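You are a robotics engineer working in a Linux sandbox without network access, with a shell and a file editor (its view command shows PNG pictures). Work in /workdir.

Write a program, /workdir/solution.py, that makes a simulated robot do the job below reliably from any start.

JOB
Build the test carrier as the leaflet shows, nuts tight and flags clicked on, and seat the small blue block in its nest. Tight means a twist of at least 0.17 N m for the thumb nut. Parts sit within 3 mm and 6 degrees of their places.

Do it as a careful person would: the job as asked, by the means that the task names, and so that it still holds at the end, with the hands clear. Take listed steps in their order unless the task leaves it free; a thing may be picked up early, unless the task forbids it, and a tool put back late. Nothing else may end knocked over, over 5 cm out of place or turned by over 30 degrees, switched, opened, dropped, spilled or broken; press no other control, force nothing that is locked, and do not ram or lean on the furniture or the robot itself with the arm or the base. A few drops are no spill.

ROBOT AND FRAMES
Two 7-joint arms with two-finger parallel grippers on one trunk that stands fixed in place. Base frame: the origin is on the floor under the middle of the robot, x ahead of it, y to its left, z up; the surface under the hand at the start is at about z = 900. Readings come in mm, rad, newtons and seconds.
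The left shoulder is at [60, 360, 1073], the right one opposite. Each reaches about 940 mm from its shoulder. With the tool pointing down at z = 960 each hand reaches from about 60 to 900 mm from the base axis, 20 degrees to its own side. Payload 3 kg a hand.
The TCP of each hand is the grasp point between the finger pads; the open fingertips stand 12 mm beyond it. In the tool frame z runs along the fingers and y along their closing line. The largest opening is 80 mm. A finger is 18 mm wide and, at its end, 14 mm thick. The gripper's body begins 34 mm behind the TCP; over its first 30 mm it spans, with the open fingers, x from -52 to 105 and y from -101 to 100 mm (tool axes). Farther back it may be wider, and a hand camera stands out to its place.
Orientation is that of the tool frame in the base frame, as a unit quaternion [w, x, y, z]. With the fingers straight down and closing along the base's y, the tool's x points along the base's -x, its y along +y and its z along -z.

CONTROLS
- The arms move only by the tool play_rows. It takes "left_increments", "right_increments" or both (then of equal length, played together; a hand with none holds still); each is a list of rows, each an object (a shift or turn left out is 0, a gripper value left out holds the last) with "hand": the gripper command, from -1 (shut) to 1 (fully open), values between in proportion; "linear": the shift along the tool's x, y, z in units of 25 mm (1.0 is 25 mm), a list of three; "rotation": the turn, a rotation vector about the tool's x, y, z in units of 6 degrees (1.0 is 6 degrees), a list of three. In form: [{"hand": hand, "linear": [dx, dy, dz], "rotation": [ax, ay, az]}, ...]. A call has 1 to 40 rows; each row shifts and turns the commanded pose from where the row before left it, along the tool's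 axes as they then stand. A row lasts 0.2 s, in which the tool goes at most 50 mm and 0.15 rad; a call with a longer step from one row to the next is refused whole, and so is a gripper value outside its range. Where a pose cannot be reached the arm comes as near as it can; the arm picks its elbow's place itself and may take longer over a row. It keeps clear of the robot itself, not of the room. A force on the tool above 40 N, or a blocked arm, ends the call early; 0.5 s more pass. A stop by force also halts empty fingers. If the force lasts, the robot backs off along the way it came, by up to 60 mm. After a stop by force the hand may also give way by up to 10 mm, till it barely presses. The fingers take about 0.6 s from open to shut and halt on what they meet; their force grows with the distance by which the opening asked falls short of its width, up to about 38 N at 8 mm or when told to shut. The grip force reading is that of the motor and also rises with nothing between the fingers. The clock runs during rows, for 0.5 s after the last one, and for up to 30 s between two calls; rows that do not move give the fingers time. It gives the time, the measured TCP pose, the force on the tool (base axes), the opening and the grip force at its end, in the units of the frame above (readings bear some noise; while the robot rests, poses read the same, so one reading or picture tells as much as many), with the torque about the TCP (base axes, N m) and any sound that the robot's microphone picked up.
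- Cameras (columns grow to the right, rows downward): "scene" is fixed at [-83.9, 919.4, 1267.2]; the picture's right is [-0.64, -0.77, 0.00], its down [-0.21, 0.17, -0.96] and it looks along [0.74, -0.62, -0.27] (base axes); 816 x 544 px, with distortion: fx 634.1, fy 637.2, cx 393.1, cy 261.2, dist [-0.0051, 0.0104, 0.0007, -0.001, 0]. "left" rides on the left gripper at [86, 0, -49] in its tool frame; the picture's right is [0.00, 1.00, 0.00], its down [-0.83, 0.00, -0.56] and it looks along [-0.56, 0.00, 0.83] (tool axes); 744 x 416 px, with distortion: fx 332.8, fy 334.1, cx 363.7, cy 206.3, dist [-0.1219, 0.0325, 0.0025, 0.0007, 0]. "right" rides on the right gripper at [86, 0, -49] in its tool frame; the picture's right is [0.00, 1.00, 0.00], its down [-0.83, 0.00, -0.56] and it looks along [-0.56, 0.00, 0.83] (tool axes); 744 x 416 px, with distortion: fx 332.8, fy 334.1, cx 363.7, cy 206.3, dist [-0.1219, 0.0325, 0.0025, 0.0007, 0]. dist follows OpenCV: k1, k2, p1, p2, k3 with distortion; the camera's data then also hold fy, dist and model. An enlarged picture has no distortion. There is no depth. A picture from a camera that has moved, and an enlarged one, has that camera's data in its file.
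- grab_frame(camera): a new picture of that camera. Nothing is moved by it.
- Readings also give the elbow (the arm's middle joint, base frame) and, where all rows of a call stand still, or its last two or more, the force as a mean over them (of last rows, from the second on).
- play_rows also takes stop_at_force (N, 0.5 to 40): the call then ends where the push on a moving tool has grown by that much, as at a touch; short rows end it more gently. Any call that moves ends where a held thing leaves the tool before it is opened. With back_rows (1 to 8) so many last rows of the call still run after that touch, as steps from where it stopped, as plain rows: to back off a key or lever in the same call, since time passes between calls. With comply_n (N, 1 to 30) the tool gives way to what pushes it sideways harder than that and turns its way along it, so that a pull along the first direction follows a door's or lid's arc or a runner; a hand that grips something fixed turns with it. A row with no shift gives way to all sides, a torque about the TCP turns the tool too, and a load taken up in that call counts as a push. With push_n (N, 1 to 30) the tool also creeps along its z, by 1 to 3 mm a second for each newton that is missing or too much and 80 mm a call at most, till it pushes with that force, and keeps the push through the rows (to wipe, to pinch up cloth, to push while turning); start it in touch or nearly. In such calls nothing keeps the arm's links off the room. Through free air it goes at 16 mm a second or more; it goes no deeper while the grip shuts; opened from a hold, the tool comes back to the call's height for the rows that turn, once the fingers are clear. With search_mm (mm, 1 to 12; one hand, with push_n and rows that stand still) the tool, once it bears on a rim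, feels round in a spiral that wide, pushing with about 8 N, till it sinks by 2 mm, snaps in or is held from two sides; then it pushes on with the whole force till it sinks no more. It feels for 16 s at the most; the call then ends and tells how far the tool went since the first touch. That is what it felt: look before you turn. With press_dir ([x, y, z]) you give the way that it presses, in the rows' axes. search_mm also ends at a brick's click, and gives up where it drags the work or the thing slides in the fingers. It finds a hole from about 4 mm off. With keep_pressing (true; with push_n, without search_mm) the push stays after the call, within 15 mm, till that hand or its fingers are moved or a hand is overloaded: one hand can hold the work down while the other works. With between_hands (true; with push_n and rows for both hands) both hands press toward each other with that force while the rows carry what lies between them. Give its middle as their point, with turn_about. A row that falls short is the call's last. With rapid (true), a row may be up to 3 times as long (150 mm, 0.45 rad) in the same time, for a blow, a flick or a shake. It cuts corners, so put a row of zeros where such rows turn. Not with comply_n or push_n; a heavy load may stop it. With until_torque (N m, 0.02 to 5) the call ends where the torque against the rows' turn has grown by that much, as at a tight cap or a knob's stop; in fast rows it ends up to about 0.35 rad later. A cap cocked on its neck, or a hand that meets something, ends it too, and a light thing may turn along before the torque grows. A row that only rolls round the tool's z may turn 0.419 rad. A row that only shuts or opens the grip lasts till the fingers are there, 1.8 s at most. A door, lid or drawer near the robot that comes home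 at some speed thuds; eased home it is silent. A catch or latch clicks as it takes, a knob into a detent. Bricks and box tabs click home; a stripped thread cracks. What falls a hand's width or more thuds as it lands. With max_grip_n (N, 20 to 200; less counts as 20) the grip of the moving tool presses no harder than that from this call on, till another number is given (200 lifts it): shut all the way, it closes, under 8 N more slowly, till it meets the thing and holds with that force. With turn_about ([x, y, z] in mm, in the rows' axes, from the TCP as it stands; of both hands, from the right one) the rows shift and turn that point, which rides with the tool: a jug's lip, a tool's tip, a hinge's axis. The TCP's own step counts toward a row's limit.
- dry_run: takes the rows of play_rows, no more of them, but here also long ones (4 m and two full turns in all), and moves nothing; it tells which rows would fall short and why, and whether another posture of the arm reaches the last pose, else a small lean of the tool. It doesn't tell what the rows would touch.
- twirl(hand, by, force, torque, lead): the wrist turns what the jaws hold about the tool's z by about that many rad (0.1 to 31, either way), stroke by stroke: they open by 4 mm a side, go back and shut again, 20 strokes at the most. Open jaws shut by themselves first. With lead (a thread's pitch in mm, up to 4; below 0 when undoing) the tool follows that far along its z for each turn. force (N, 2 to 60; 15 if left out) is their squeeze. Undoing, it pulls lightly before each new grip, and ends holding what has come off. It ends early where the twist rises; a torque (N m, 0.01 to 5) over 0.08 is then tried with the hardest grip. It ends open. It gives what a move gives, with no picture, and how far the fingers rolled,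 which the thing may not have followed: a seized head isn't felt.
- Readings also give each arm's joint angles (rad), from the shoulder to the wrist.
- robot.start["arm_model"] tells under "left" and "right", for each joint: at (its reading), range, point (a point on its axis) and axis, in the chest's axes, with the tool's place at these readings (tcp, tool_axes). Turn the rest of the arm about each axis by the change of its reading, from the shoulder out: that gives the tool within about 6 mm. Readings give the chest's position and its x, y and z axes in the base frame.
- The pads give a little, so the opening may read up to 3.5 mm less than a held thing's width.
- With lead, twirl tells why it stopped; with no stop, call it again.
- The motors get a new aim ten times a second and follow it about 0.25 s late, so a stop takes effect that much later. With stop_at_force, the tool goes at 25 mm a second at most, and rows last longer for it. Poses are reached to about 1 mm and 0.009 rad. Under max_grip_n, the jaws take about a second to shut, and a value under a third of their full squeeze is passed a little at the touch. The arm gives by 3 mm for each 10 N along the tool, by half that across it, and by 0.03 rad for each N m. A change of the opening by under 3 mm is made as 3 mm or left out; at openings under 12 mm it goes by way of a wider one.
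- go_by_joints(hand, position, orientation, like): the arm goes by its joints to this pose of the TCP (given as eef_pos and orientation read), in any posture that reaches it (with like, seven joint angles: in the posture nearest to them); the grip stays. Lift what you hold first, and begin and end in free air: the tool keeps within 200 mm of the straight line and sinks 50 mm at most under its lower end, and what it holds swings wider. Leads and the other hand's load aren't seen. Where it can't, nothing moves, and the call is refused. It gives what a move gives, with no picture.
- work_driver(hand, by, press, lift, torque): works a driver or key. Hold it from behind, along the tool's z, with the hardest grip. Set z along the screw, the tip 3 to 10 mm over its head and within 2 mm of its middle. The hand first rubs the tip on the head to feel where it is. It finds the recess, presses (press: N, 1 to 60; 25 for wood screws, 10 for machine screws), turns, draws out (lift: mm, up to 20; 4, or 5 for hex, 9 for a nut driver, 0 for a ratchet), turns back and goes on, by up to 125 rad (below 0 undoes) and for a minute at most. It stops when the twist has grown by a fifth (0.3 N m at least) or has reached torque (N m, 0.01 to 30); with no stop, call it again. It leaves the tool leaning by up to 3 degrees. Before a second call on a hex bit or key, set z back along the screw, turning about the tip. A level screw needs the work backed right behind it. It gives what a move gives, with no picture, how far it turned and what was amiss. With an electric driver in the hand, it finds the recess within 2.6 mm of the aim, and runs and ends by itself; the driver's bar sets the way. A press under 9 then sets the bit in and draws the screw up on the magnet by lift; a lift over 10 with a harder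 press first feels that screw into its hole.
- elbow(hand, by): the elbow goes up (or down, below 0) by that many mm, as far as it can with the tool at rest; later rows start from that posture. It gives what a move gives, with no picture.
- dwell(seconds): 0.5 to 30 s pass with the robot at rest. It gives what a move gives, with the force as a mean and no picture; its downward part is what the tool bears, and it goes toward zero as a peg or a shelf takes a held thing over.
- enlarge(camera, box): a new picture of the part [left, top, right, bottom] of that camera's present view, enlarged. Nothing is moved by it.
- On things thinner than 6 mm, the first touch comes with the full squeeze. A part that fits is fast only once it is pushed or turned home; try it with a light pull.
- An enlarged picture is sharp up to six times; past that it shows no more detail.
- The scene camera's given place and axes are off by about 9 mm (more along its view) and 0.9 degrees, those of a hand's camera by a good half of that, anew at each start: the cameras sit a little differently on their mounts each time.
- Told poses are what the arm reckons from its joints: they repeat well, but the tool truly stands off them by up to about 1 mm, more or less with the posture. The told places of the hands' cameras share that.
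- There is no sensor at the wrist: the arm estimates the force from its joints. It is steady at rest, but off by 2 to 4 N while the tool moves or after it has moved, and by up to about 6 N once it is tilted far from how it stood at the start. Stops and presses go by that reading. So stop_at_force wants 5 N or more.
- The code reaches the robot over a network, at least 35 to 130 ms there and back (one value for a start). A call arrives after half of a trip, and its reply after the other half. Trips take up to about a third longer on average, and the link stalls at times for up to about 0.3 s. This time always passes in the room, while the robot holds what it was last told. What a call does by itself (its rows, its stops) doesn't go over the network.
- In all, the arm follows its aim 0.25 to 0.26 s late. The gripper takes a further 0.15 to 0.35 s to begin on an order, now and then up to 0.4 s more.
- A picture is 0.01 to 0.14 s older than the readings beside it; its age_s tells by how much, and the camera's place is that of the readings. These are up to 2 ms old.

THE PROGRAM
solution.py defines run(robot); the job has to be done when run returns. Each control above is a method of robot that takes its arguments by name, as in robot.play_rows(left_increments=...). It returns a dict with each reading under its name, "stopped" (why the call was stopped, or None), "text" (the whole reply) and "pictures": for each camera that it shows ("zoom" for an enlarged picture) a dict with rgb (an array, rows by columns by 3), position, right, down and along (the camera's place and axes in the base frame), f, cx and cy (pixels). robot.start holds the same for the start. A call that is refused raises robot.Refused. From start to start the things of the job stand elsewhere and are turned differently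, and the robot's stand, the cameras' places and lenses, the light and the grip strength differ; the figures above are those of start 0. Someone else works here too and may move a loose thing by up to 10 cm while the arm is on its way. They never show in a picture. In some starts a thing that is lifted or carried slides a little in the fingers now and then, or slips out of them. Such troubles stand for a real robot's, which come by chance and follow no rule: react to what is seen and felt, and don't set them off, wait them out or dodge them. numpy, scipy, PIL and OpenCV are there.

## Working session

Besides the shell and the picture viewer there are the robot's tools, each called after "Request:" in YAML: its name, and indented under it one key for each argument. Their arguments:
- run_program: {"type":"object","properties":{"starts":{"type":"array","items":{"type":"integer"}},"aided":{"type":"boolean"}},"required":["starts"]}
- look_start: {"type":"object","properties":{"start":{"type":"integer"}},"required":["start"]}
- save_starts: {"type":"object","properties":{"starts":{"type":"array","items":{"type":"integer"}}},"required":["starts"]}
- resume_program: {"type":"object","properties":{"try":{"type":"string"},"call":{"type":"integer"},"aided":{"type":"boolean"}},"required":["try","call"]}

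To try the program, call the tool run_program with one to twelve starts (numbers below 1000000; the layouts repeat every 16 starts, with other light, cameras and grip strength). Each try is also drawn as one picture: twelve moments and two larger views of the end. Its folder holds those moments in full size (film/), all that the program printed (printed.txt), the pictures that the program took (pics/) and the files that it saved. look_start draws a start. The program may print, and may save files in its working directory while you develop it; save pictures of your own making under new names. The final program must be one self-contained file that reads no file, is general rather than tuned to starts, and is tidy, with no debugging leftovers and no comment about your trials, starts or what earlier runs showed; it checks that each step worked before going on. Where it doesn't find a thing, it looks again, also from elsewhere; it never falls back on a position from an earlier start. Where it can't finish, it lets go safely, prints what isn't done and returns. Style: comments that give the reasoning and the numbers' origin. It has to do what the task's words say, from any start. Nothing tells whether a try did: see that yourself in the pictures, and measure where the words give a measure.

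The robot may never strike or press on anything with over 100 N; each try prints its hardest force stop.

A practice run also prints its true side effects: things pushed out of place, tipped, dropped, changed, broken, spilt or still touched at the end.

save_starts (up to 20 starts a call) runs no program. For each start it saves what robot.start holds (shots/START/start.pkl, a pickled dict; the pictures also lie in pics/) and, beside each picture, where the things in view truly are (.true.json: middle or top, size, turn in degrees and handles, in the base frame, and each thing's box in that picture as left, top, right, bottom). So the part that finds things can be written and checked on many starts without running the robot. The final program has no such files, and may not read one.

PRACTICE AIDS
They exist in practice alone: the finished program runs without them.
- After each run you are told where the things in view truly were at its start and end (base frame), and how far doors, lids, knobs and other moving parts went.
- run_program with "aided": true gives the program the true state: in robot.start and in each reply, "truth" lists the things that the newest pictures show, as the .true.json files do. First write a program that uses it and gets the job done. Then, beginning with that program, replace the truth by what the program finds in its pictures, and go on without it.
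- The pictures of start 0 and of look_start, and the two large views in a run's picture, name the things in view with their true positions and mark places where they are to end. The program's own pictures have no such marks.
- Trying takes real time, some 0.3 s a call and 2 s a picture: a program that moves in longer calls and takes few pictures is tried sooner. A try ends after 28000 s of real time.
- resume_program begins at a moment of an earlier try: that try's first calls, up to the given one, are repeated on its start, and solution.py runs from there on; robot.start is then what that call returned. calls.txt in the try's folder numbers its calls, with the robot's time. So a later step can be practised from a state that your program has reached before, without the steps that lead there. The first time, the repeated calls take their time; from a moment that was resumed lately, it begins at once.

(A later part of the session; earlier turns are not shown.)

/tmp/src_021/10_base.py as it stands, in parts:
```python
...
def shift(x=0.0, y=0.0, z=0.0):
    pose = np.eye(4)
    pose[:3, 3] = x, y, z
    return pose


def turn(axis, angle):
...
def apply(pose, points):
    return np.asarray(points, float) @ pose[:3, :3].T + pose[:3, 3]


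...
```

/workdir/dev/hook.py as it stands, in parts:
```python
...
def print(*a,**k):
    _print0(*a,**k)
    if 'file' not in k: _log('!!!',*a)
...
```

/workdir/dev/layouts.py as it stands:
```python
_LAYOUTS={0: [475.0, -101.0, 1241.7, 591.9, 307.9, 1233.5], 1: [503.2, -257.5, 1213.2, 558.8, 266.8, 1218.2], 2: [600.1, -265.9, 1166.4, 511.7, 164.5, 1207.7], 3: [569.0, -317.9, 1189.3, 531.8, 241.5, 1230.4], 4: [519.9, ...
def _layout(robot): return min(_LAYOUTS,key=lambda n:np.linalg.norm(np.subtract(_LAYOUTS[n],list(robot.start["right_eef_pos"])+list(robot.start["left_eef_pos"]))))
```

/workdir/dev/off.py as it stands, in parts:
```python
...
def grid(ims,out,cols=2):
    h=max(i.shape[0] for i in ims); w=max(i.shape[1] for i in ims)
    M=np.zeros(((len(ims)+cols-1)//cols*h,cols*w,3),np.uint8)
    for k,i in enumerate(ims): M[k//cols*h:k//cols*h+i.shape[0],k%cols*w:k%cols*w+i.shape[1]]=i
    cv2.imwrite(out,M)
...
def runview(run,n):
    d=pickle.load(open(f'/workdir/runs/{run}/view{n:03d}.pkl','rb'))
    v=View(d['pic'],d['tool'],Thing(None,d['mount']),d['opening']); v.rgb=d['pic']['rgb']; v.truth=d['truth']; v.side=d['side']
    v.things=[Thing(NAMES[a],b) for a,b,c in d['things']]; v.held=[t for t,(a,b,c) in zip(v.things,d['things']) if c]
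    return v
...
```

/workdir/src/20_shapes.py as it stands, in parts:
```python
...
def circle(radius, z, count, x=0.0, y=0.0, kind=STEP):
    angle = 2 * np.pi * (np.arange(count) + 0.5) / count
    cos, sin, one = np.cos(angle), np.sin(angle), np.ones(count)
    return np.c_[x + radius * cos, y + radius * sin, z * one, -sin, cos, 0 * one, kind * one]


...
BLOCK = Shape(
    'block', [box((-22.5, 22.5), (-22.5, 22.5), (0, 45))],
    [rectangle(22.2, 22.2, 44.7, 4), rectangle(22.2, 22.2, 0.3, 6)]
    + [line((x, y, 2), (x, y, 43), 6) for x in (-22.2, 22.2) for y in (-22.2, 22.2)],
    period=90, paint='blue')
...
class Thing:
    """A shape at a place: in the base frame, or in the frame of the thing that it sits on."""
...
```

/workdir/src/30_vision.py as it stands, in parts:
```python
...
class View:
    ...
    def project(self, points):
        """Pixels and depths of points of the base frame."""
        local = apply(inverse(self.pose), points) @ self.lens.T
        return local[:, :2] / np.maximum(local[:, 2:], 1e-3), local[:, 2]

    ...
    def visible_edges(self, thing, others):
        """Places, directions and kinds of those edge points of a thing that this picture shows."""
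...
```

```bash
cd /workdir; cat src/70_job*; cat dev/hook.py dev/off.py dev/drop.py dev/mix.sh
```

```text
# ------------------------------------------------------------------------------------- the job

TRIES = 12                            # for each step; setting a fallen part upright uses up a few
THREAD_PITCH, THREAD_TURNS = 1.0, 6   # from the start of the thread till the nut is on its washer
TORQUES = 0.25, 0.25, 0.22, 0.2       # N m: more than the 0.17 asked for, and less if the pads slip
LEDGE = 53.5                          # parts catch at this height on a stud, where its thread ends
FLAG_PUSHES = 22, 30                  # N: push fits go home under 24 N at the most


def seats_on(jig, puck):
    """The leaflet's steps. Each part's height follows from those of the parts under it."""
    def on_studs(shape, xs, z, slides):
        return [Seat(shape, jig, shift(x, 0, z), STUD_TOP - z, slides) for x in xs]

    studs = (STUD, -STUD)
    return (on_studs(BRACKET, [0], DECK, (5, 9, 13, 18, 24))
            + on_studs(SPACER, studs, DECK + 5, (1, 5, 10, 15, 20))
            + on_studs(PUCK, [0], DECK + 21, (0.5, 4))
            + on_studs(WASHER, studs, DECK + 29, (7, 11, 13))
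            + on_studs(NUT, studs, DECK + 32 + THREAD_PITCH * THREAD_TURNS, (-1,))
            + [Seat(FLAG, puck, shift(0, y, 9.5), 10.5, (1.5,)) for y in studs]
            + [Seat(BLOCK, puck, shift(z=8), 16, (0.5, 3))])


class Job(Bench):
    """The handling of the parts."""

    def __init__(self, robot):
        super().__init__(robot)
        self.fastened = set()

    # Going in and out

    def descend(self, arm, way, part):
        """Goes down through these poses, ready to stop at a touch."""
        if arm.move(*way, speed=25, stop_at=10)['stopped']:
            raise Trouble(f'the hand met something on its way to the {part.shape.name}')

    def withdraw(self, arm, way):
        """Lifts the hand through those poses of a way that lie above it. A part that sticks is let go."""
        def rest_of_way():
            return [pose for pose in way[:-1] if pose[2, 3] > arm.pose[2, 3] + 1] + way[-1:]

        if part := self.load(arm):
            with contextlib.suppress(Slip):
                if not arm.move(*rest_of_way(), speed=25, stop_at=15)['stopped']:
                    return
            self.lose(part)
        if arm.is_squeezing:
            arm.grip(arm.opening + RELEASE_PLAY)
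        arm.move(*rest_of_way(), speed=80)

    def rise(self, arm, top):
        """Lifts the hand straight up to the height of the pose top."""
        self.withdraw(arm, [raised(arm.aim, top[2, 3] - arm.aim[2, 3])])

    def release(self, part, pose, base=None):
        arm = part.on
        if not self.load(arm):
            raise Slip(f'the {part.shape.name} has slipped out')
        arm.grip(GRIPS[part.shape].width + RELEASE_PLAY)
        part.put(pose, base)

    # Taking a part

    def choose_grasp(self, part, seat, failed):
        """Plans a grasp. If another loose part leaves too little room, that one is set aside first."""
        grasp, _ = plan_grasp(self.arms, part, seat, self.things, failed)
        if seat and (not grasp or grasp.room < 0):
            for other in self.others(part):
                if other.shape in GRIPS and other.on is None and apart(other.pose, part.pose) < 130:
                    freed, _ = plan_grasp(self.arms, part, seat, self.others(other), failed)
                    if freed and freed.room > 2:
                        self.pick(other, None, failed)
                        self.set_aside(other)
                        return self.choose_grasp(part, seat, failed)
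        if not grasp:
            raise Trouble(f'there is no room to grasp the {part.shape.name}')
        return grasp

    def correct(self, grasp):
        """The grasp for where its part and the neighbours are seen now."""
        arm, part = grasp.arm, grasp.part
        if part in self.recheck([arm.look()], part.pose):
            self.lose(part)
            raise Trouble(f'the {part.shape.name} is not where it was')
        clouds = clouds_for(part, self.things)
        exact = Grasp(arm, part, grasp.yaw, grasp.bends).weigh(*clouds)
        if exact.room < min(grasp.room, AMPLE) - 2:
            exact = exact.improved(clouds, 150, np.random.default_rng(0))
        if exact.room <= SCANT:
            raise Trouble(f'there is less room at the {part.shape.name} than it seemed')
        return exact

    def close_on(self, grasp):
        """Shuts the fingers on the part. Gives the poses in the tool frame at which it may sit then."""
        arm, part, grip = grasp.arm, grasp.part, GRIPS[grasp.part.shape]
        if grasp.needs_tips:   # the counter's height is felt better than it is known
            arm.move(raised(arm.aim, -5), speed=4, stop_at=5)
            arm.move(raised(arm.aim, 0.5))
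        held = inverse(arm.pose) @ part.pose
        arm.grip(0)
        # The pads give by up to 3.5 mm; a part that has not turned square yet reads wider.
        if not -3.5 < arm.opening - grip.width < 2 + 0.5 * np.abs(grasp.bends[[1, 3]]).sum():
            closed = arm.opening
            arm.grip(grasp.opening)
            self.lose(part)
            raise Trouble(f'the fingers closed to {closed:.1f} mm on the {part.shape.name}')
        # Closing draws the part to the middle between the fingers, and may turn it square to them.
        line = apply(held @ turn('z', grasp.yaw), (grasp.bends[0], 0, grip.height))
        holds = [shift(y=-line[1]) @ held]
        for skew, lean in ((0.5, 0.5), (0, 1), (0, 0)):
            square = Grasp(arm, part, grasp.yaw, grasp.bends * (1, skew, 1, lean, 1, 1, 1))
            holds.append(inverse(square.tool) @ part.pose)
        part.local, part.on = holds.pop(), arm
        return holds

    def pick(self, part, seat, failed):
        """Takes a loose part, lifts it and measures how it sits in the fingers."""
        grasp = self.choose_grasp(part, seat, failed)
        arm = grasp.arm
        self.travel(arm, grasp.way[-1], grasp.opening)
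        grasp = self.correct(grasp)
        arm.move(grasp.way[-1], opening=grasp.opening)
        failed.append(grasp)   # till it has proved good
        try:
            self.descend(arm, grasp.way[-2:0:-1], part)
            before = part.pose
            if settle(part, [arm.look()], self.things, 2.5) < GOOD_MATCH or apart(before, part.pose) > 3:
                self.lose(part)
                raise Trouble(f'the {part.shape.name} has moved')
            grasp = Grasp(arm, part, grasp.yaw, grasp.bends)
            arm.glide(grasp.way[1])
            self.descend(arm, grasp.way[:1], part)
            holds = self.close_on(grasp)
            failed.pop()
        finally:
            self.withdraw(arm, grasp.way)
        if part.on is not arm:
            raise Trouble(f'the {part.shape.name} has not come along')
        self.check_hold(arm.look(), part, holds)

    def set_aside(self, part, seat=None):
        """Sets the part in the hand down on bare counter, as upright as the hand can."""
        arm = part.on
        tool, short = plan_staging(self.arms, part, seat, self.others(part), self.bare_spots)
        top = raised(tool, CARRY - COUNTER)
        self.travel(arm, top)
        try:
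            if not arm.move(raised(tool, 6), speed=25, stop_at=8)['stopped']:
                arm.move(raised(tool, -3.5), speed=6, stop_at=5)
            pose = tool @ part.local
            self.release(part, raised(pose, COUNTER - apply(pose, part.shape.points)[:, 2].min()))
            if short:   # it tips onto its foot or onto its side
                self.lose(part)
        finally:
            self.rise(arm, top)

    # Putting a part on

    def ease_past(self, part, goal):
        """Rocks a part down from the present height by 5 mm, to the pose goal. It sways about its
        place with three unlike periods, so that its holes often cross the studs' middles, and
        bears on what holds it up with 5 N at most. Says whether it has followed."""
        arm, rows = part.on, 22
        height, phase = arm.aim[2, 3] - (goal @ inverse(part.local))[2, 3], 0
        for lower in (height / 2, 0):
            for size in (2, 2, 2.6, 2.6):
                poses = []
                for k in range(1, rows + 1):
                    x, y, yaw = size * min(1, k / 2, (rows - k) / 2) * np.sin((phase + k) * np.array([1.1, 0.83, 0.61]))
                    sway = shift(x, y, np.interp(k, (0, 14), (height, lower))) @ turn('z', 0.6 * yaw)
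                    poses.append(goal @ sway @ inverse(part.local))
                arm.follow(poses)
                height, phase = lower, phase + rows
                if arm.pose[2, 3] - arm.aim[2, 3] < 1:
                    break
            else:
                return False
        return True

    def thread_on(self, part, seat, home):
        """Lowers a part past the places where it can catch; says whether it got past them all."""
        arm, has_two_holes = part.on, part.shape in (BRACKET, PUCK)

        def tool(height):
            return raised(home, height) @ inverse(part.local)

        arm.move(tool(CARRY - home[2, 3]), tool(seat.mouth + 5), speed=50)
        arm.glide(tool(seat.mouth + 2.5))
        ledge = self.jig.pose[2, 3] + LEDGE - home[2, 3]
        for catch in (seat.mouth, ledge) if part.shape in (BRACKET, SPACER, PUCK) else (seat.mouth,):
            # A part with one hole mostly slips over the stud's chamfered tip by itself.
            if catch == seat.mouth and not has_two_holes:
                if not arm.move(tool(catch - 4), speed=8, stop_at=6)['stopped']:
                    continue
            if arm.move(tool(catch + 1), speed=20, stop_at=12)['stopped']:
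                return False
            if not self.ease_past(part, raised(home, catch - 4)):
                return False
            if has_two_holes:   # with one end caught it would swing in the fingers and hardly be felt
                arm.move(tool(catch - 6), speed=10)
                before = part.points()
                self.check_hold(arm.look(), part)
                if np.max(part.points()[:, 2] - before[:, 2]) > 3.5:
                    return False
        return True

    def place(self, part, seat):
        """Takes the part in the hand to its seat, lowers it by feel and lets go. If it cannot go
        there the way it is held, it is set down to be grasped anew."""
        arm, cloud = part.on, Cloud(self.others(part), seat.pose)
        placing, cost = plan_placing(arm, part.local, seat, cloud)
        if cost > 1.5 * RELAY or abs(tilt_of(part.local)) > 60:
            return self.set_aside(part, seat)
        yaw, slide = placing
        top = raised(seat.pose @ turn('z', yaw), CARRY - seat.pose[2, 3]) @ inverse(part.local)
        self.travel(arm, top)
        view = arm.look()
        self.check_jig(view)
        self.check_hold(view, part)
        home = seat.pose @ turn('z', yaw)
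        tool = raised(home, slide) @ inverse(part.local)
        if arm.room([tool], GRIPS[part.shape].width + RELEASE_PLAY, Cloud(self.others(part), home)) < SCANT - 2:
            raise Trouble(f'the {part.shape.name} has slid so far that the hand has no room')
        try:
            if not self.thread_on(part, seat, home):
                raise Trouble(f'the {part.shape.name} does not go on')
            arm.move(raised(arm.aim, home[2, 3] + slide - part.pose[2, 3]), speed=15, stop_at=10)
            self.release(part, home, seat.base)
        finally:
            self.rise(arm, top)

    def is_seated(self, part, views):
        """Whether these views show a part in its seat and all the way down."""
        home = part.local
        match = fit([(view, part) for view in views], {part: (0.6, 0.6, 3, 1, 1, 1)}, (3, 2, 1), self.things)
        high, part.local = (part.local - home)[2, 3], home
        return match >= GOOD_MATCH and high < 2

    def inspect(self, part, seat):
        """Checks a part that has been put on: in a picture from where the hand is, and if that
        leaves a doubt, from several sides."""
        views = [self.arms[0].look()]
        if self.find_jig(views, part) and self.is_seated(part, views):
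            return
        views = self.look_round(part.pose)
        is_jig_there = self.find_jig(views, part)
        if not (is_jig_there and self.is_seated(part, views)):
            self.lose(part)
            if not is_jig_there:
                self.lose(self.jig)
            self.find_lost(seat)
            if part.on is None:
                raise Trouble(f'the {part.shape.name} is not in its place')

    # Making parts fast

    def free_rolls(self, part, height, opening):
        """The arm that can turn farthest with its TCP so high over a part's underside, pointing
        straight down, and the highest and lowest roll that it has room for."""
        cloud, choices = Cloud(self.others(part), part.pose), []
        for arm in self.arms:
            rolls = np.linspace(arm.most_roll - 6, 6 - arm.most_roll, 31)
            rooms = [arm.room([self.over(arm, part, height, roll)], opening, cloud) for roll in rolls]
            for is_free, group in itertools.groupby(zip(rolls, rooms), key=lambda entry: entry[1] > 0):
                span = [roll for roll, _ in group]
                if is_free:   # changing arms takes time
                    choices.append((span[0] - span[-1] + 30 * (arm is self.arms[0]), arm, span[0], span[-1]))
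        if not choices:
            raise Trouble(f'there is no room over the {part.shape.name}')
        return max(choices, key=lambda choice: choice[0])[1:]

    @staticmethod
    def over(arm, part, height, roll):
        return arm.pose_of(np.r_[raised(part.pose, height)[:3, 3], roll, 0, 0])

    def tighten(self, nut, seat):
        """Runs a nut down its thread in long light strokes and has the wrist tighten it."""
        grip = GRIPS[NUT]
        height, opening = grip.height + grip.depth, grip.width + 8
        arm, first, last = self.free_rolls(nut, height + self.turns_made(nut, seat) - THREAD_TURNS, opening)
        top = self.over(arm, nut, height + CARRY - nut.pose[2, 3], first)
        self.travel(arm, top, opening)
        self.check_jig(arm.look())
        try:
            self.descend(arm, [self.over(arm, nut, height, first)], nut)
            # The last quarter turn is left to the wrist, which feels the nut come home.
            while (stroke := min(first - last, (THREAD_TURNS - 0.25 - self.turns_made(nut, seat)) * 360)) > 50:
                arm.glide(self.over(arm, nut, height, first))
                arm.grip(grip.width - 4.5)   # about 20 N
                arm.roll(stroke, THREAD_PITCH)
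                nut.local = raised(nut.local, -THREAD_PITCH * stroke / 360)
                arm.grip(opening)
                arm.roll(-stroke)
            arm.move(self.over(arm, nut, height, min(first, (first + last) / 2 + 60)))
            for torque in TORQUES:
                reply = arm.call('twirl', hand=arm.side, by=12, force=15, torque=torque, lead=THREAD_PITCH)
                if 'rose to the torque' in (reply['stopped'] or ''):
< truncated lines 302-376 >
...s = [part for part in self.all(seat.shape) if part.on is not seat.base or apart(part.pose, seat.pose) < 5]
        return min(parts, key=lambda part: (part.on is None, apart(part.pose, seat.pose)))

    def stand_clear(self):
        """Sets down what is in the hand and takes it away from the work."""
        arm = self.arms[0]
        if part := self.load(arm):
            self.set_aside(part)
        self.go(arm, arm.waiting)


def run(robot):
    job, steps = Job(robot), None
    try:
        job.survey()
        puck, = job.all(PUCK)
        seats = seats_on(job.jig, puck)
        steps = list(seats)
        while steps:
            job.mount(steps[0])
            steps.pop(0)
        # A last look at all that shows from above.
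        job.look_at(raised(puck.pose, 25), (CARRY + 90, OVER_ALL), list(job.arms))
        steps = [seat for seat in seats if seat.shape in (NUT, FLAG, BLOCK)]
        while steps:
            job.mount(steps[0])
            steps.pop(0)
        print('The carrier is built, its nuts are tight, its flags clicked on, and the block is in its nest.')
    except Trouble as trouble:
        undone = 'all steps' if steps is None else ', '.join(seat.shape.name for seat in steps)
        print(f'Stopped: {trouble}. Not done: {undone}.')
    try:
        job.stand_clear()
    except Trouble as trouble:
        print(f'The hand is not clear of the work: {trouble}.')


# ======================================================================= DEV HOOK (not in the final program)
import time as _time, pickle as _pickle, os as _os, traceback as _tb
np.set_printoptions(precision=2, suppress=True, linewidth=200)
class _D: quiet=False; job=None; n=0; shots=[]; truth=None; calls=0; t0=_time.time(); log=None; fits=[]; robot=None
def _log(*a):
    if _D.log is None: _D.log=open('log.txt','w')
    print(*a,file=_D.log,flush=True)
def _desc(T): return np.r_[T[:3,3],Rotation.from_matrix(T[:3,:3]).as_euler('ZYX',degrees=True)].round(1)
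def _delta(T): return np.r_[T[:3,3],np.degrees(Rotation.from_matrix(T[:3,:3]).as_rotvec())].round(2)
_call0=Arm.call
def _call(self,control,**k):
    t=_time.time(); _D.calls+=1; h=self.side
    try: r=_call0(self,control,**k)
    except Trouble as e:
        _log('  #%d %s %s RAISED %s'%(_D.calls,h[0],control,e),self.numbers(self.pose).round(1),'w',self.opening,self.readings.get('stopped')); raise
    if control=='enlarge': _D.reply=r; return r
    rows=k.get(h+'_increments',[]); hand=[x['hand'] for x in rows if 'hand' in x]
    extra=[l for l in r['text'].split('\n') if not l.startswith(('clock','left_','right_','chest','left joints','right joints','stops so far','truth')) and l.strip()]
    _log('  #%d t%.0f %s %s n%d%s%s'%(_D.calls,r['clock'],h[0],control[:5],len(rows),' hand%.0f'%((hand[0]+1)*40) if hand else '',' stop%g'%k['stop_at_force'] if 'stop_at_force' in k else ''),self.numbers(self.pose).round(1),'F',r[h+'_ft_force'],'w',r[h+'_width'],'(%.0fs)'%(_time.time()-t),' | '.join(extra)[:300])
    return r
Arm.call=_call
_NAMES={'jig':'belt jig','bracket':'belt bracket','puck':'carrier puck','spacer':'spacer','washer':'washer','block':'small block','thumb nut':'thumb nut','flag':'sensor flag'}
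_look0=Arm.look
def _look(self):
    v=_look0(self); r=_D.reply; p=r['pictures']['zoom']
    v.rgb=p['rgb']; v.n=_D.n; _D.n+=1; v.truth=r.get('truth')
    state=[(t.shape.name,t.pose.copy(),t.on is self) for t in _D.job.things]
    _pickle.dump(dict(pic={k:p[k] for k in('rgb','f','cx','cy')},tool=self.pose,mount=self.camera.local.copy(),opening=self.opening,side=self.side,truth=v.truth,things=state),open('view%03d.pkl'%v.n,'wb'))
    _log('  #%d look %d'%(_D.calls,v.n),self.side,*[l for l in r['text'].split('\n') if 'heard' in l])
    return v
Arm.look=_look
def _err(view,thing):
    c=[t for t in (view.truth or []) if t['name']==_NAMES.get(thing.shape.name)]
    if not c: return ''
    mid=apply(thing.pose,(0,0,thing.shape.height/2)); t=min(c,key=lambda t:np.linalg.norm(t['centre']-mid))
    return 'ERR %s yaw %.1f truetilt %s'%((mid-t['centre']).round(1),wrap(heading(thing.pose[:,0])-t['yaw'],thing.shape.period or 1e-6),t.get('tilt'))
def _draw(view,things,others):
    im=cv2.resize((255*(view.rgb[...,::-1]/255.)**0.7).astype(np.uint8),None,fx=2,fy=2,interpolation=cv2.INTER_CUBIC)
    for t in things:
        P=view.visible_edges(t,others)[0] if t.shape.name!='fingers' else apply(t.pose,t.shape.edges[:,:3])
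        if len(P):
            for u in view.project(P)[0]: cv2.circle(im,(int((u[0]+.5)*32-8),int((u[1]+.5)*32-8)),14,(0,255,0),-1,cv2.LINE_AA,4)
    cv2.imwrite('o%03d.jpg'%view.n,im)
_fit0=fit
def fit(sightings,freedom,reaches,others=()):
    m=_fit0(sightings,freedom,reaches,others)
    if not _D.quiet and 0<len(sightings)<=3 and hasattr(sightings[0][0],'n'):
        v=sightings[0][0]
        _log('     fit v%d %.2f'%(v.n,m),*['%s %s %s;'%(t.shape.name,_desc(t.pose),_err(v,t)) for t in dict.fromkeys(t for _,t in sightings) if t.shape.name!='fingers'])
        v.drawn=getattr(v,'drawn',set())|{t for _,t in sightings}; _draw(v,v.drawn,others)
    return m
def _wrap(owner,name,after=None):
    f=getattr(owner,name)
    def g(self,*a,**k):
        _log('>',name,*[x.shape.name for x in a if hasattr(x,'shape') and isinstance(x.shape,Shape)][:1],'[%.0f real, %.0f cpu]'%(_time.time()-_D.t0,_time.process_time()))
        r=f(self,*a,**k)
        if after: after(self,r,*a)
        return r
    setattr(owner,name,g)
def _after_survey(job,r):
    for t in job.things: _log('    thing',t.shape.name,_desc(t.pose)[:4])
def _after_cal(job,r,views): _log('    cal %.2f'%r,_desc(job.jig.pose)[:4],*[(a.side,_delta(inverse(nominal_mount())@a.camera.local)) for a in job.arms])
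def _after_grasp(job,g,*a): _log('    grasp',g.arm.side,'yaw',g.yaw,'bends',g.bends.round(1),'room %.1f cost %.1f'%(g.room,g.cost))
def _after_reloc(job,r,part,*a): _log('    found',part.shape.name,_desc(part.pose),'truth',[(t['centre'],t['yaw'],t.get('tilt')) for t in (_D.reply.get('truth') or []) if t['name']==_NAMES.get(part.shape.name)])
_fh0=Job.find_hold
def _fh(self,view,part,guesses=()):
    exp=part.local; _D.quiet=True; m=_fh0(self,view,part,guesses); _D.quiet=False; L=shift(z=GRIPS[part.shape].depth)
    _log('    hold v%d %.2f'%(view.n,m),'moved',_delta(inverse(L)@part.local@inverse(exp)@L),_desc(part.pose),_err(view,part)); view.drawn=getattr(view,'drawn',set())|{part}; _draw(view,view.drawn,self.things)
    return m
Job.find_hold=_fh
def _quiet(owner,name):
    f=getattr(owner,name)
    def g(self,*a,**k):
        q=_D.quiet; _D.quiet=True
        try: return f(self,*a,**k)
        finally: _D.quiet=q
    setattr(owner,name,g)
_quiet(Overhead,'find')
_re0=Job.recheck
def _re(self,views,place):
    q=_D.quiet; _D.quiet=True; before={t:t.pose for t in self.things}; r=_re0(self,views,place); _D.quiet=q
    near=[t for t in self.things if t.on is None and apart(t.pose,place)<130+t.shape.radius]
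    _log('    recheck v%d'%views[0].n,*['%s %s;'%(t.shape.name,'MISSING' if t in r else '%.1f'%apart(t.pose,before[t])) for t in near],*[_err(views[0],t) for t in near if apart(t.pose,place)<6]); _draw(views[0],near,self.things)
    return r
Job.recheck=_re
for _n,_a in dict(survey=_after_survey,calibrate=_after_cal,search=None,relocate=_after_reloc,relocate_jig=None,click_on=None,choose_grasp=_after_grasp,pick=None,place=None,set_aside=None,inspect=None,tighten=None,ease_past=None).items(): _wrap(Job,_n,_a)
_init0=Job.__init__
def _init(self,robot): _init0(self,robot); _D.job=self
Job.__init__=_init
_print0=print
def print(*a,**k):
    _print0(*a,**k)
    if 'file' not in k: _log('!!!',*a)
_run0=run
def run(robot):
    try: _run0(robot)
    except Exception: print(_tb.format_exc())
    _log('END [%.0f real, %.0f cpu]'%(_time.time()-_D.t0,_time.process_time()))
import sys,glob,pickle,json,time,os
import numpy as np, cv2
np.set_printoptions(precision=2,suppress=True,linewidth=200)
for f in sorted(glob.glob('/workdir/src/*.py')): exec(compile(open(f).read(),f,'exec'))
def qpose(p,q):
    T=shift(*p); T[:3,:3]=Rotation.from_quat([*q[1:],q[0]]).as_matrix(); return T
def pinhole(p):
    if 'dist' not in p: return p
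    K=np.array([[p['f'],0,p['cx']],[0,p['fy'],p['cy']],[0,0,1]]); N=K.copy(); N[1,1]=p['f']
    return dict(rgb=cv2.undistort(p['rgb'],K,np.array(p['dist']),None,N),f=p['f'],cx=p['cx'],cy=p['cy'])
def mkview(s,cams):
    h=s['hand']; r=s['read']; p=pinhole(s['pic'])
    v=View(p,qpose(r[h+'_eef_pos'],r[h+'_orientation']),cams[h],r[h+'_width']); v.rgb=p['rgb']; v.tag=s['tag']; v.hand=h
    return v
def cams(): return {h:Thing(None,nominal_mount()) for h in ('left','right')}
def load(path,c=None):
    c=c or cams(); return [mkview(s,c) for s in pickle.load(open(path,'rb'))],c
def survey(n): return load(glob.glob(f'/workdir/runs/01[12]_start{n}/shots.pkl')[0])
def cal0():
    x=np.load('/workdir/dev/cal0_tool.npy'); a=np.arctan2(.5615,.8275)
    A0=np.array([[0,1,0],[-np.cos(a),0,-np.sin(a)],[-np.sin(a),0,np.cos(a)]])
    T=shift(*(np.array([85.6,0,-48.5])+x[4:7])); T[:3,:3]=(Rotation.from_rotvec(x[7:10]).as_matrix()@A0).T; return T
SH={'belt jig':'JIG','belt bracket':'BRACKET','carrier puck':'PUCK','spacer':'SPACER','washer':'WASHER','small block':'BLOCK','thumb nut':'NUT','sensor flag':'FLAG'}
def truth(n):
    T={}
    for c in ('scene','left','right'):
        for t in json.load(open(f'/workdir/shots/{n%16}/pics/000_{c}.true.json'))['things']: T[(t['name'],tuple(t['centre']))]=t
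    out=[]
    for t in T.values():
        if t['name'] in SH:
            s=globals()[SH[t['name']]]; out.append(Thing(s,shift(*t['centre'][:2],COUNTER+(REST if s in(BRACKET,WASHER) else 0))@turn('z',t['yaw'])))
    return out
def draw(v,things,others=(),z=1,gamma=0.7,crop=None):
    im=(255*(v.rgb[...,::-1]/255.)**gamma).astype(np.uint8)
    im=cv2.resize(im,None,fx=z,fy=z,interpolation=cv2.INTER_CUBIC)
    for t in things:
        P=v.visible_edges(t,others)[0] if t is not v.fingers else apply(t.pose,t.shape.edges[:,:3])
        if len(P):
            for u in v.project(P)[0]: cv2.circle(im,(int((u[0]+.5)*z*16-8),int((u[1]+.5)*z*16-8)),16,(0,255,0),-1,cv2.LINE_AA,4)
    return im
def desc(T):
    return np.r_[T[:3,3],Rotation.from_matrix(T[:3,:3]).as_euler('ZYX',degrees=True)]
def delta(T): return np.r_[T[:3,3],np.degrees(Rotation.from_matrix(T[:3,:3]).as_rotvec())]
def grid(ims,out,cols=2):
    h=max(i.shape[0] for i in ims); w=max(i.shape[1] for i in ims)
    M=np.zeros(((len(ims)+cols-1)//cols*h,cols*w,3),np.uint8)
    for k,i in enumerate(ims): M[k//cols*h:k//cols*h+i.shape[0],k%cols*w:k%cols*w+i.shape[1]]=i
    cv2.imwrite(out,M)
NAMES={s.name:s for s in (JIG,REST_BAR,RAIL,BRACKET,SPACER,PUCK,WASHER,NUT,FLAG,BLOCK,CUP,MEASURE,LEAFLET)}
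def runview(run,n):
    d=pickle.load(open(f'/workdir/runs/{run}/view{n:03d}.pkl','rb'))
    v=View(d['pic'],d['tool'],Thing(None,d['mount']),d['opening']); v.rgb=d['pic']['rgb']; v.truth=d['truth']; v.side=d['side']
    v.things=[Thing(NAMES[a],b) for a,b,c in d['things']]; v.held=[t for t,(a,b,c) in zip(v.things,d['things']) if c]
    return v
def rect(v,F,u,w,k=1.5):
    a,b=np.meshgrid(np.arange(u[0],u[1],1/k),np.arange(w[1],w[0],-1/k))
    uv=v.project(apply(F,np.c_[a.ravel(),b.ravel(),0*a.ravel()]))[0].astype(np.float32).reshape(*a.shape,2)
    return cv2.remap(v.rgb[...,::-1].copy(),uv[...,0],uv[...,1],cv2.INTER_CUBIC)
class FakeRobot:
    def __init__(s,n): s.start=pickle.load(open(f'/workdir/shots/{n%16}/start.pkl','rb'))
def runjob(run,n):
    """A Job with the things as they were known at view n of a run (stack linked to the jig)."""
    v=runview(run,n); job=Job(FakeRobot(int(run.split('start')[1]))); job.seen=v.things; job.jig,=job.all(JIG)
    for t in job.seen:
        if t is not job.jig and t not in v.held and apart(t.pose,job.jig.pose)<45 and t.pose[2,3]>920: t.put(t.pose,job.jig)
    if job.arms[0].side!=v.side: job.arms.reverse()
    a=job.arms[0]; a.camera=v.camera; r=a.readings; r[a.side+'_eef_pos']=v.tool[:3,3]; q=Rotation.from_matrix(v.tool[:3,:3]).as_quat(); r[a.side+'_orientation']=[q[3],*q[:3]]; a.aim=a.pose
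    for t in v.held: t.put(t.pose,a)
    return job,v
def top(things,out,x=(330,830),y=(-330,430),k=1.6,extra=()):
    im=np.full((int((x[1]-x[0])*k),int((y[1]-y[0])*k),3),255,np.uint8)
    for t in list(things)+list(extra):
        P=t.points(); P=P[np.argsort(P[:,2])]
        for p in P:
            c=cv2.applyColorMap(np.uint8([[np.clip((p[2]-900)*2.5,0,255)]]),cv2.COLORMAP_JET)[0,0]
            cv2.circle(im,(int((y[1]-p[1])*k),int((x[1]-p[0])*k)),1,[int(q) for q in c],-1)
    if out: cv2.imwrite(out,im)
    return im
# ---- drop practice (dev only)
class _Done(Exception): pass
_wd0=Job.withdraw
_D.drop=0
def _wd(self,arm,way):
    part=self.load(arm)
    if part and _D.drop and len(way)>1:
        _D.drop-=1; rng=_D.rng; h=rng.uniform(35,85); tilt=rng.choice([0,0,20,40])*rng.choice([-1,1])
        top=way[-1]; p=raised(top,way[0][2,3]+h-top[2,3])
        arm.move(*[w for w in way[1:-1] if w[2,3]<p[2,3]],p,speed=60)
        q=p@shift(*rng.uniform(-10,10,2),0)@turn('y',tilt)@turn('x',rng.uniform(-6,6))
        if arm.room([q],80,Cloud(self.others(part),q))>3: arm.move(q,speed=60)
        else: tilt=0
        _log('!!! DROP',part.shape.name,'h %.0f tilt %d'%(h,tilt),_desc(part.pose))
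        self.lose(part); arm.grip(GRIPS[part.shape].width+8); arm.move(p,top); return
    return _wd0(self,arm,way)
Job.withdraw=_wd
def _place_stub(self,part,seat):
    placing,cost=plan_placing(part.on,part.local,seat,Cloud(self.others(part),seat.pose))
    if cost>1.5*RELAY or abs(tilt_of(part.local))>60: return self.set_aside(part,seat)
    _log('!!! RECOVERED',part.shape.name,'tilt %.0f'%tilt_of(part.local)); self.set_aside(part); raise _Done()
def _run_drop(robot,n):
    _D.rng=np.random.default_rng(n+_SEED); job=Job(robot); job.survey(); puck,=job.all(PUCK); Job.place=_place_stub
    seats=list({s.shape:s for s in seats_on(job.jig,puck)}.values()); _D.rng.shuffle(order:=list(range(len(seats))))
    global TRIES; TRIES=7
    for k in order:
        _D.drop=1
        if _time.time()-_D.t0>_LIMIT: break
        try: job.mount(seats[k])
        except _Done: pass
        except Trouble as e:
            print('GAVE UP',e)
            for t in list(job.lost): job.lost.remove(t); job.seen.remove(t)
            try: job.stand_clear()
            except Trouble as e: print('stand clear:',e); break
        except Exception: print(_tb.format_exc()); break
    job.stand_clear()
_run1=run
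def run(robot):
    n=_layout(robot); _log('layout',n,_os.getcwd())
    if n not in _DROPS: return _run1(robot)
    try: _run_drop(robot,n)
    except Exception: print(_tb.format_exc())
    _log('END [%.0f real, %.0f cpu]'%(_time.time()-_D.t0,_time.process_time()))
#!/bin/sh
# mix.sh "layouts for drop practice" seed
cd /workdir; (cat src/*.py dev/hook.py dev/layouts.py; echo "_DROPS=[$1]; _SEED=$2; _LIMIT=1700"; cat dev/drop.py) > solution.py; python -m py_compile solution.py
```

```bash
cd /workdir; sed -n 296,380p src/70_job.py
```

```text
                arm.grip(opening)
                arm.roll(-stroke)
            arm.move(self.over(arm, nut, height, min(first, (first + last) / 2 + 60)))
            for torque in TORQUES:
                reply = arm.call('twirl', hand=arm.side, by=12, force=15, torque=torque, lead=THREAD_PITCH)
                if 'rose to the torque' in (reply['stopped'] or ''):
                    break
            else:
                raise Trouble('the nut has not come tight')
            nut.local = raised(nut.local, (self.turns_made(nut, seat) - THREAD_TURNS) * THREAD_PITCH)
        finally:
            self.rise(arm, top)

    @staticmethod
    def turns_made(nut, seat):
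        return (seat.pose - nut.pose)[2, 3] / THREAD_PITCH

    def click_on(self, flag):
        """Presses on a flag with the shut fingertips till it is heard to snap."""
        height = FLAG.height + 12   # the fingertips stand 12 mm beyond the TCP
        arm, first, last = self.free_rolls(flag, height, 2)
        pressing = self.over(arm, flag, height, np.clip(arm.numbers(arm.pose)[3], last, first))
        self.travel(arm, raised(pressing, 45), 2)
        self.check_jig(arm.look())
        pressing[:3, 3] = raised(flag.pose, height)[:3, 3]
        arm.has_heard_snap = False
        try:
            self.descend(arm, [raised(pressing, 6)], flag)
            for push in FLAG_PUSHES:
                if not arm.has_heard_snap:   # the arm gives by less than 0.8 mm for each newton
                    arm.glide(raised(pressing, 4))
                    arm.move(raised(pressing, -0.8 * push), speed=4, stop_at=push)
        finally:
            self.rise(arm, raised(pressing, 45))
        if not arm.has_heard_snap:
            flag.put(flag.pose)
            raise Trouble('the flag has not clicked')

    # The steps

    def find_lost(self, seat):
        """Finds what is lost. A part may well have fallen into its seat, or have caught on the way."""
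        if self.jig in self.lost:
            self.relocate_jig()
        while self.lost:
            part = self.lost[0]
            is_due = part.shape is seat.shape
            self.relocate(part, (seat.pose[2, 3], COUNTER + LEDGE) if is_due else ())
            if is_due:
                seat.claim(part)

    def mount(self, seat):
        """Does one of the leaflet's steps, or checks it again, and makes good what goes wrong."""
        failed, setbacks = [], 0
        for _ in range(TRIES):
            try:
                load = self.load(self.arms[0])
                self.find_lost(seat)
                part = self.part_for(seat)
                if load and (load is not part or setbacks > 1):
                    self.set_aside(load)
                    continue
                if part.on is None:
                    self.pick(part, seat, failed)
                if part.on in self.arms:
                    self.place(part, seat)
                if part.on is seat.base:
                    self.inspect(part, seat)
                    if part.shape in (NUT, FLAG) and part not in self.fastened:
                        self.tighten(part, seat) if part.shape is NUT else self.click_on(part)
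                        self.fastened.add(part)
                        self.inspect(part, seat)
                    return
            except Trouble as trouble:
                print(f'Setback: {trouble}.')
                setbacks = setbacks + 1 if self.load(self.arms[0]) else 0
        raise Trouble(f'the {seat.shape.name} could not be put in its place')

    def part_for(self, seat):
        """The part that is in this seat or on its way there, else the nearest loose one."""
        parts = [part for part in self.all(seat.shape) if part.on is not seat.base or apart(part.pose, seat.pose) < 5]
        return min(parts, key=lambda part: (part.on is None, apart(part.pose, seat.pose)))

    def stand_clear(self):
        """Sets down what is in the hand and takes it away from the work."""
```

```bash
cd /workdir; grep -n "block" runs/022_start37/log.txt | cut -c1-220 | head -40
```

```text
46:    thing block [748.3 -38.1 900.    4.3]
176:    recheck v27 jig 1.3; puck 1.2; block 2.6; thumb nut 1.8; ERR [0.2 0.3 0. ] yaw -0.4 truetilt 0
529:> pick block [1291 real, 53 cpu]
530:> choose_grasp block [1291 real, 53 cpu]
534:    recheck v72 jig 1.2; cup 1.4; block MISSING; ERR [1.1 0.9 0.5] yaw 2.4 truetilt 0
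535:!!! Setback: the block is not where it was.
536:> relocate block [1296 real, 53 cpu]
545:     fit v73 0.63 block [749.  -36.1 898.    4.    0.8  -0.6] ERR [ 0.3  1.2 -1.5] yaw 0.0 truetilt 0;
546:    recheck v73 jig 0.0; cup 0.0; block 0.0; ERR [0.7 1.2 0.5] yaw -0.6 truetilt 0
547:    found block [749.7 -35.8 900.    3.4  -0.    0. ] truth [([749.0, -37.0, 922.0], 94.0, 0)]
548:> pick block [1311 real, 55 cpu]
549:> choose_grasp block [1311 real, 55 cpu]
553:    recheck v76 jig 0.9; cup 1.1; block MISSING; ERR [0.7 1.2 0.5] yaw -0.6 truetilt 0
554:!!! Setback: the block is not where it was.
555:> relocate block [1316 real, 55 cpu]
564:     fit v77 0.61 block [750.3 -35.6 899.    3.9  -0.9   0.6] ERR [ 1.   1.1 -0.5] yaw -0.1 truetilt 0;
565:    recheck v77 jig 0.0; cup 0.3; block 0.0; ERR [0.7 0.7 0.5] yaw -0.4 truetilt 0
566:    found block [749.7 -36.3 900.    3.6  -0.   -0. ] truth [([749.0, -37.0, 922.0], 94.0, 0)]
567:> pick block [1332 real, 57 cpu]
568:> choose_grasp block [1332 real, 57 cpu]
572:    recheck v80 jig 1.4; cup 1.4; block MISSING; ERR [0.7 0.7 0.5] yaw -0.4 truetilt 0
573:!!! Setback: the block is not where it was.
574:> relocate block [1337 real, 57 cpu]
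583:     fit v81 0.63 block [750.3 -36.  898.5   3.5  -0.8  -0.3] ERR [ 1.   1.1 -1. ] yaw -0.5 truetilt 0;
584:    recheck v81 jig 0.0; cup 0.0; block 0.0; ERR [0.8 1.1 0.5] yaw -0.7 truetilt 0
585:    found block [749.8 -35.9 900.    3.3  -0.    0. ] truth [([749.0, -37.0, 922.0], 94.0, 0)]
586:> pick block [1351 real, 58 cpu]
587:> choose_grasp block [1351 real, 58 cpu]
591:    recheck v84 jig 0.8; cup 0.6; block MISSING; ERR [0.8 1.1 0.5] yaw -0.7 truetilt 0
592:!!! Setback: the block is not where it was.
593:> relocate block [1355 real, 58 cpu]
602:     fit v85 0.70 block [749.3 -36.1 897.9   3.7   0.6  -0.1] ERR [ 0.5  0.9 -1.6] yaw -0.3 truetilt 0;
603:    recheck v85 jig 0.2; cup 0.2; block 0.2; ERR [0.3 0.8 0.5] yaw -0.6 truetilt 0
604:    found block [749.3 -36.2 900.    3.4  -0.    0. ] truth [([749.0, -37.0, 922.0], 94.0, 0)]
605:> pick block [1372 real, 60 cpu]
606:> choose_grasp block [1372 real, 60 cpu]
610:    recheck v88 jig 0.6; cup 0.7; block MISSING; ERR [0.3 0.8 0.5] yaw -0.6 truetilt 0
611:!!! Setback: the block is not where it was.
612:> relocate block [1376 real, 60 cpu]
621:     fit v89 0.62 block [750.2 -34.8 898.4   4.   -0.7   0.7] ERR [ 1.   1.9 -1.1] yaw 0.0 truetilt 0;
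```

```bash
cd /workdir; export OMP_NUM_THREADS=1 OPENBLAS_NUM_THREADS=1; cat > /tmp/a.py <<'E'
exec(open('/workdir/dev/off.py').read())
ims=[]
for run,n in (('022_start37',72),('022_start37',73),('022_start59',72),('022_start39',95),('022_start39',96),('022_start61',73)):
    v=runview(run,n); b=[t for t in v.things if t.shape is BLOCK][0]
    tr=[t for t in v.truth if t['name']=='small block']; print(run,n,tr)
    c=v.project(apply(b.pose,[(0,0,22)]))[0][0]; d=v.project(apply(b.pose,[(0,0,22)]))[1][0]
    r=int(50*v.lens[0,0]/d); z=440/(2*r)
    x0,y0=int(c[0]-r),int(c[1]-r)
    M=np.float32([[z,0,-x0*z],[0,z,-y0*z]])
    im=cv2.warpAffine((255*(v.rgb[...,::-1]/255.)**0.7).astype(np.uint8),M,(440,440),flags=cv2.INTER_CUBIC)
    for u in v.project(v.visible_edges(b,v.things)[0])[0]: cv2.circle(im,(int((u[0]-x0)*z),int((u[1]-y0)*z)),1,(0,255,0),-1)
    ims.append(im)
grid(ims,'/tmp/a.png',3)
E
python /tmp/a.py
```

```text
022_start37 72 [{'name': 'small block', 'centre': [749.0, -37.0, 922.0], 'size': [45.0, 45.0, 45.0], 'yaw': 94.0, 'tilt': 0, 'foot_top_z': [900.0, 945.0]}]Traceback (most recent call last):
  File "/tmp/a.py", line 4, in <module>
    v=runview(run,n); b=[t for t in v.things if t.shape is BLOCK][0]
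                        ~~~~~~~~~~~~~~~~~~~~~~~~~~~~~~~~~~~~~~~~~^^^
IndexError: list index out of range
```

View /tmp/a.png

```text
The path /tmp/a.png does not exist. Please provide a valid path.
```

```bash
cd /workdir; export OMP_NUM_THREADS=1 OPENBLAS_NUM_THREADS=1; cat > /tmp/a.py <<'E'
exec(open('/workdir/dev/off.py').read())
ims=[]
for run,n in (('022_start37',72),('022_start37',73),('022_start59',72),('022_start39',95),('022_start39',96),('022_start61',73)):
    v=runview(run,n)
    tr=[t for t in v.truth if t['name']=='small block']; print(run,n,tr)
    b=([t for t in v.things if t.shape is BLOCK] or [Thing(BLOCK,shift(*tr[0]['centre'][:2],900)@turn('z',tr[0]['yaw']))])[0]
    c=v.project(apply(b.pose,[(0,0,22)]))[0][0]; d=v.project(apply(b.pose,[(0,0,22)]))[1][0]
    r=int(50*v.lens[0,0]/d); z=440/(2*r)
    x0,y0=int(c[0]-r),int(c[1]-r)
    M=np.float32([[z,0,-x0*z],[0,z,-y0*z]])
    im=cv2.warpAffine((255*(v.rgb[...,::-1]/255.)**0.7).astype(np.uint8),M,(440,440),flags=cv2.INTER_CUBIC)
    for u in v.project(v.visible_edges(b,v.things)[0])[0]: cv2.circle(im,(int((u[0]-x0)*z),int((u[1]-y0)*z)),1,(0,255,0),-1)
    ims.append(im)
grid(ims,'/tmp/a.png',3)
E
python /tmp/a.py
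```

```text
022_start37 72 [{'name': 'small block', 'centre': [749.0, -37.0, 922.0], 'size': [45.0, 45.0, 45.0], 'yaw': 94.0, 'tilt': 0, 'foot_top_z': [900.0, 945.0]}]
022_start37 73 [{'name': 'small block', 'centre': [749.0, -37.0, 922.0], 'size': [45.0, 45.0, 45.0], 'yaw': 94.0, 'tilt': 0, 'foot_top_z': [900.0, 945.0]}]
022_start59 72 [{'name': 'small block', 'centre': [485.0, 4.0, 922.0], 'size': [45.0, 45.0, 45.0], 'yaw': -96.0, 'tilt': 0, 'foot_top_z': [900.0, 945.0]}]
022_start39 95 [{'name': 'small block', 'centre': [660.0, 57.0, 922.0], 'size': [45.0, 45.0, 45.0], 'yaw': -111.0, 'tilt': 0, 'foot_top_z': [900.0, 945.0]}]
022_start39 96 [{'name': 'small block', 'centre': [660.0, 57.0, 922.0], 'size': [45.0, 45.0, 45.0], 'yaw': -111.0, 'tilt': 0, 'foot_top_z': [900.0, 945.0]}]
022_start61 73 [{'name': 'small block', 'centre': [802.0, 50.0, 922.0], 'size': [45.0, 45.0, 45.0], 'yaw': 18.0, 'tilt': 0, 'foot_top_z': [900.0, 945.0]}]
```

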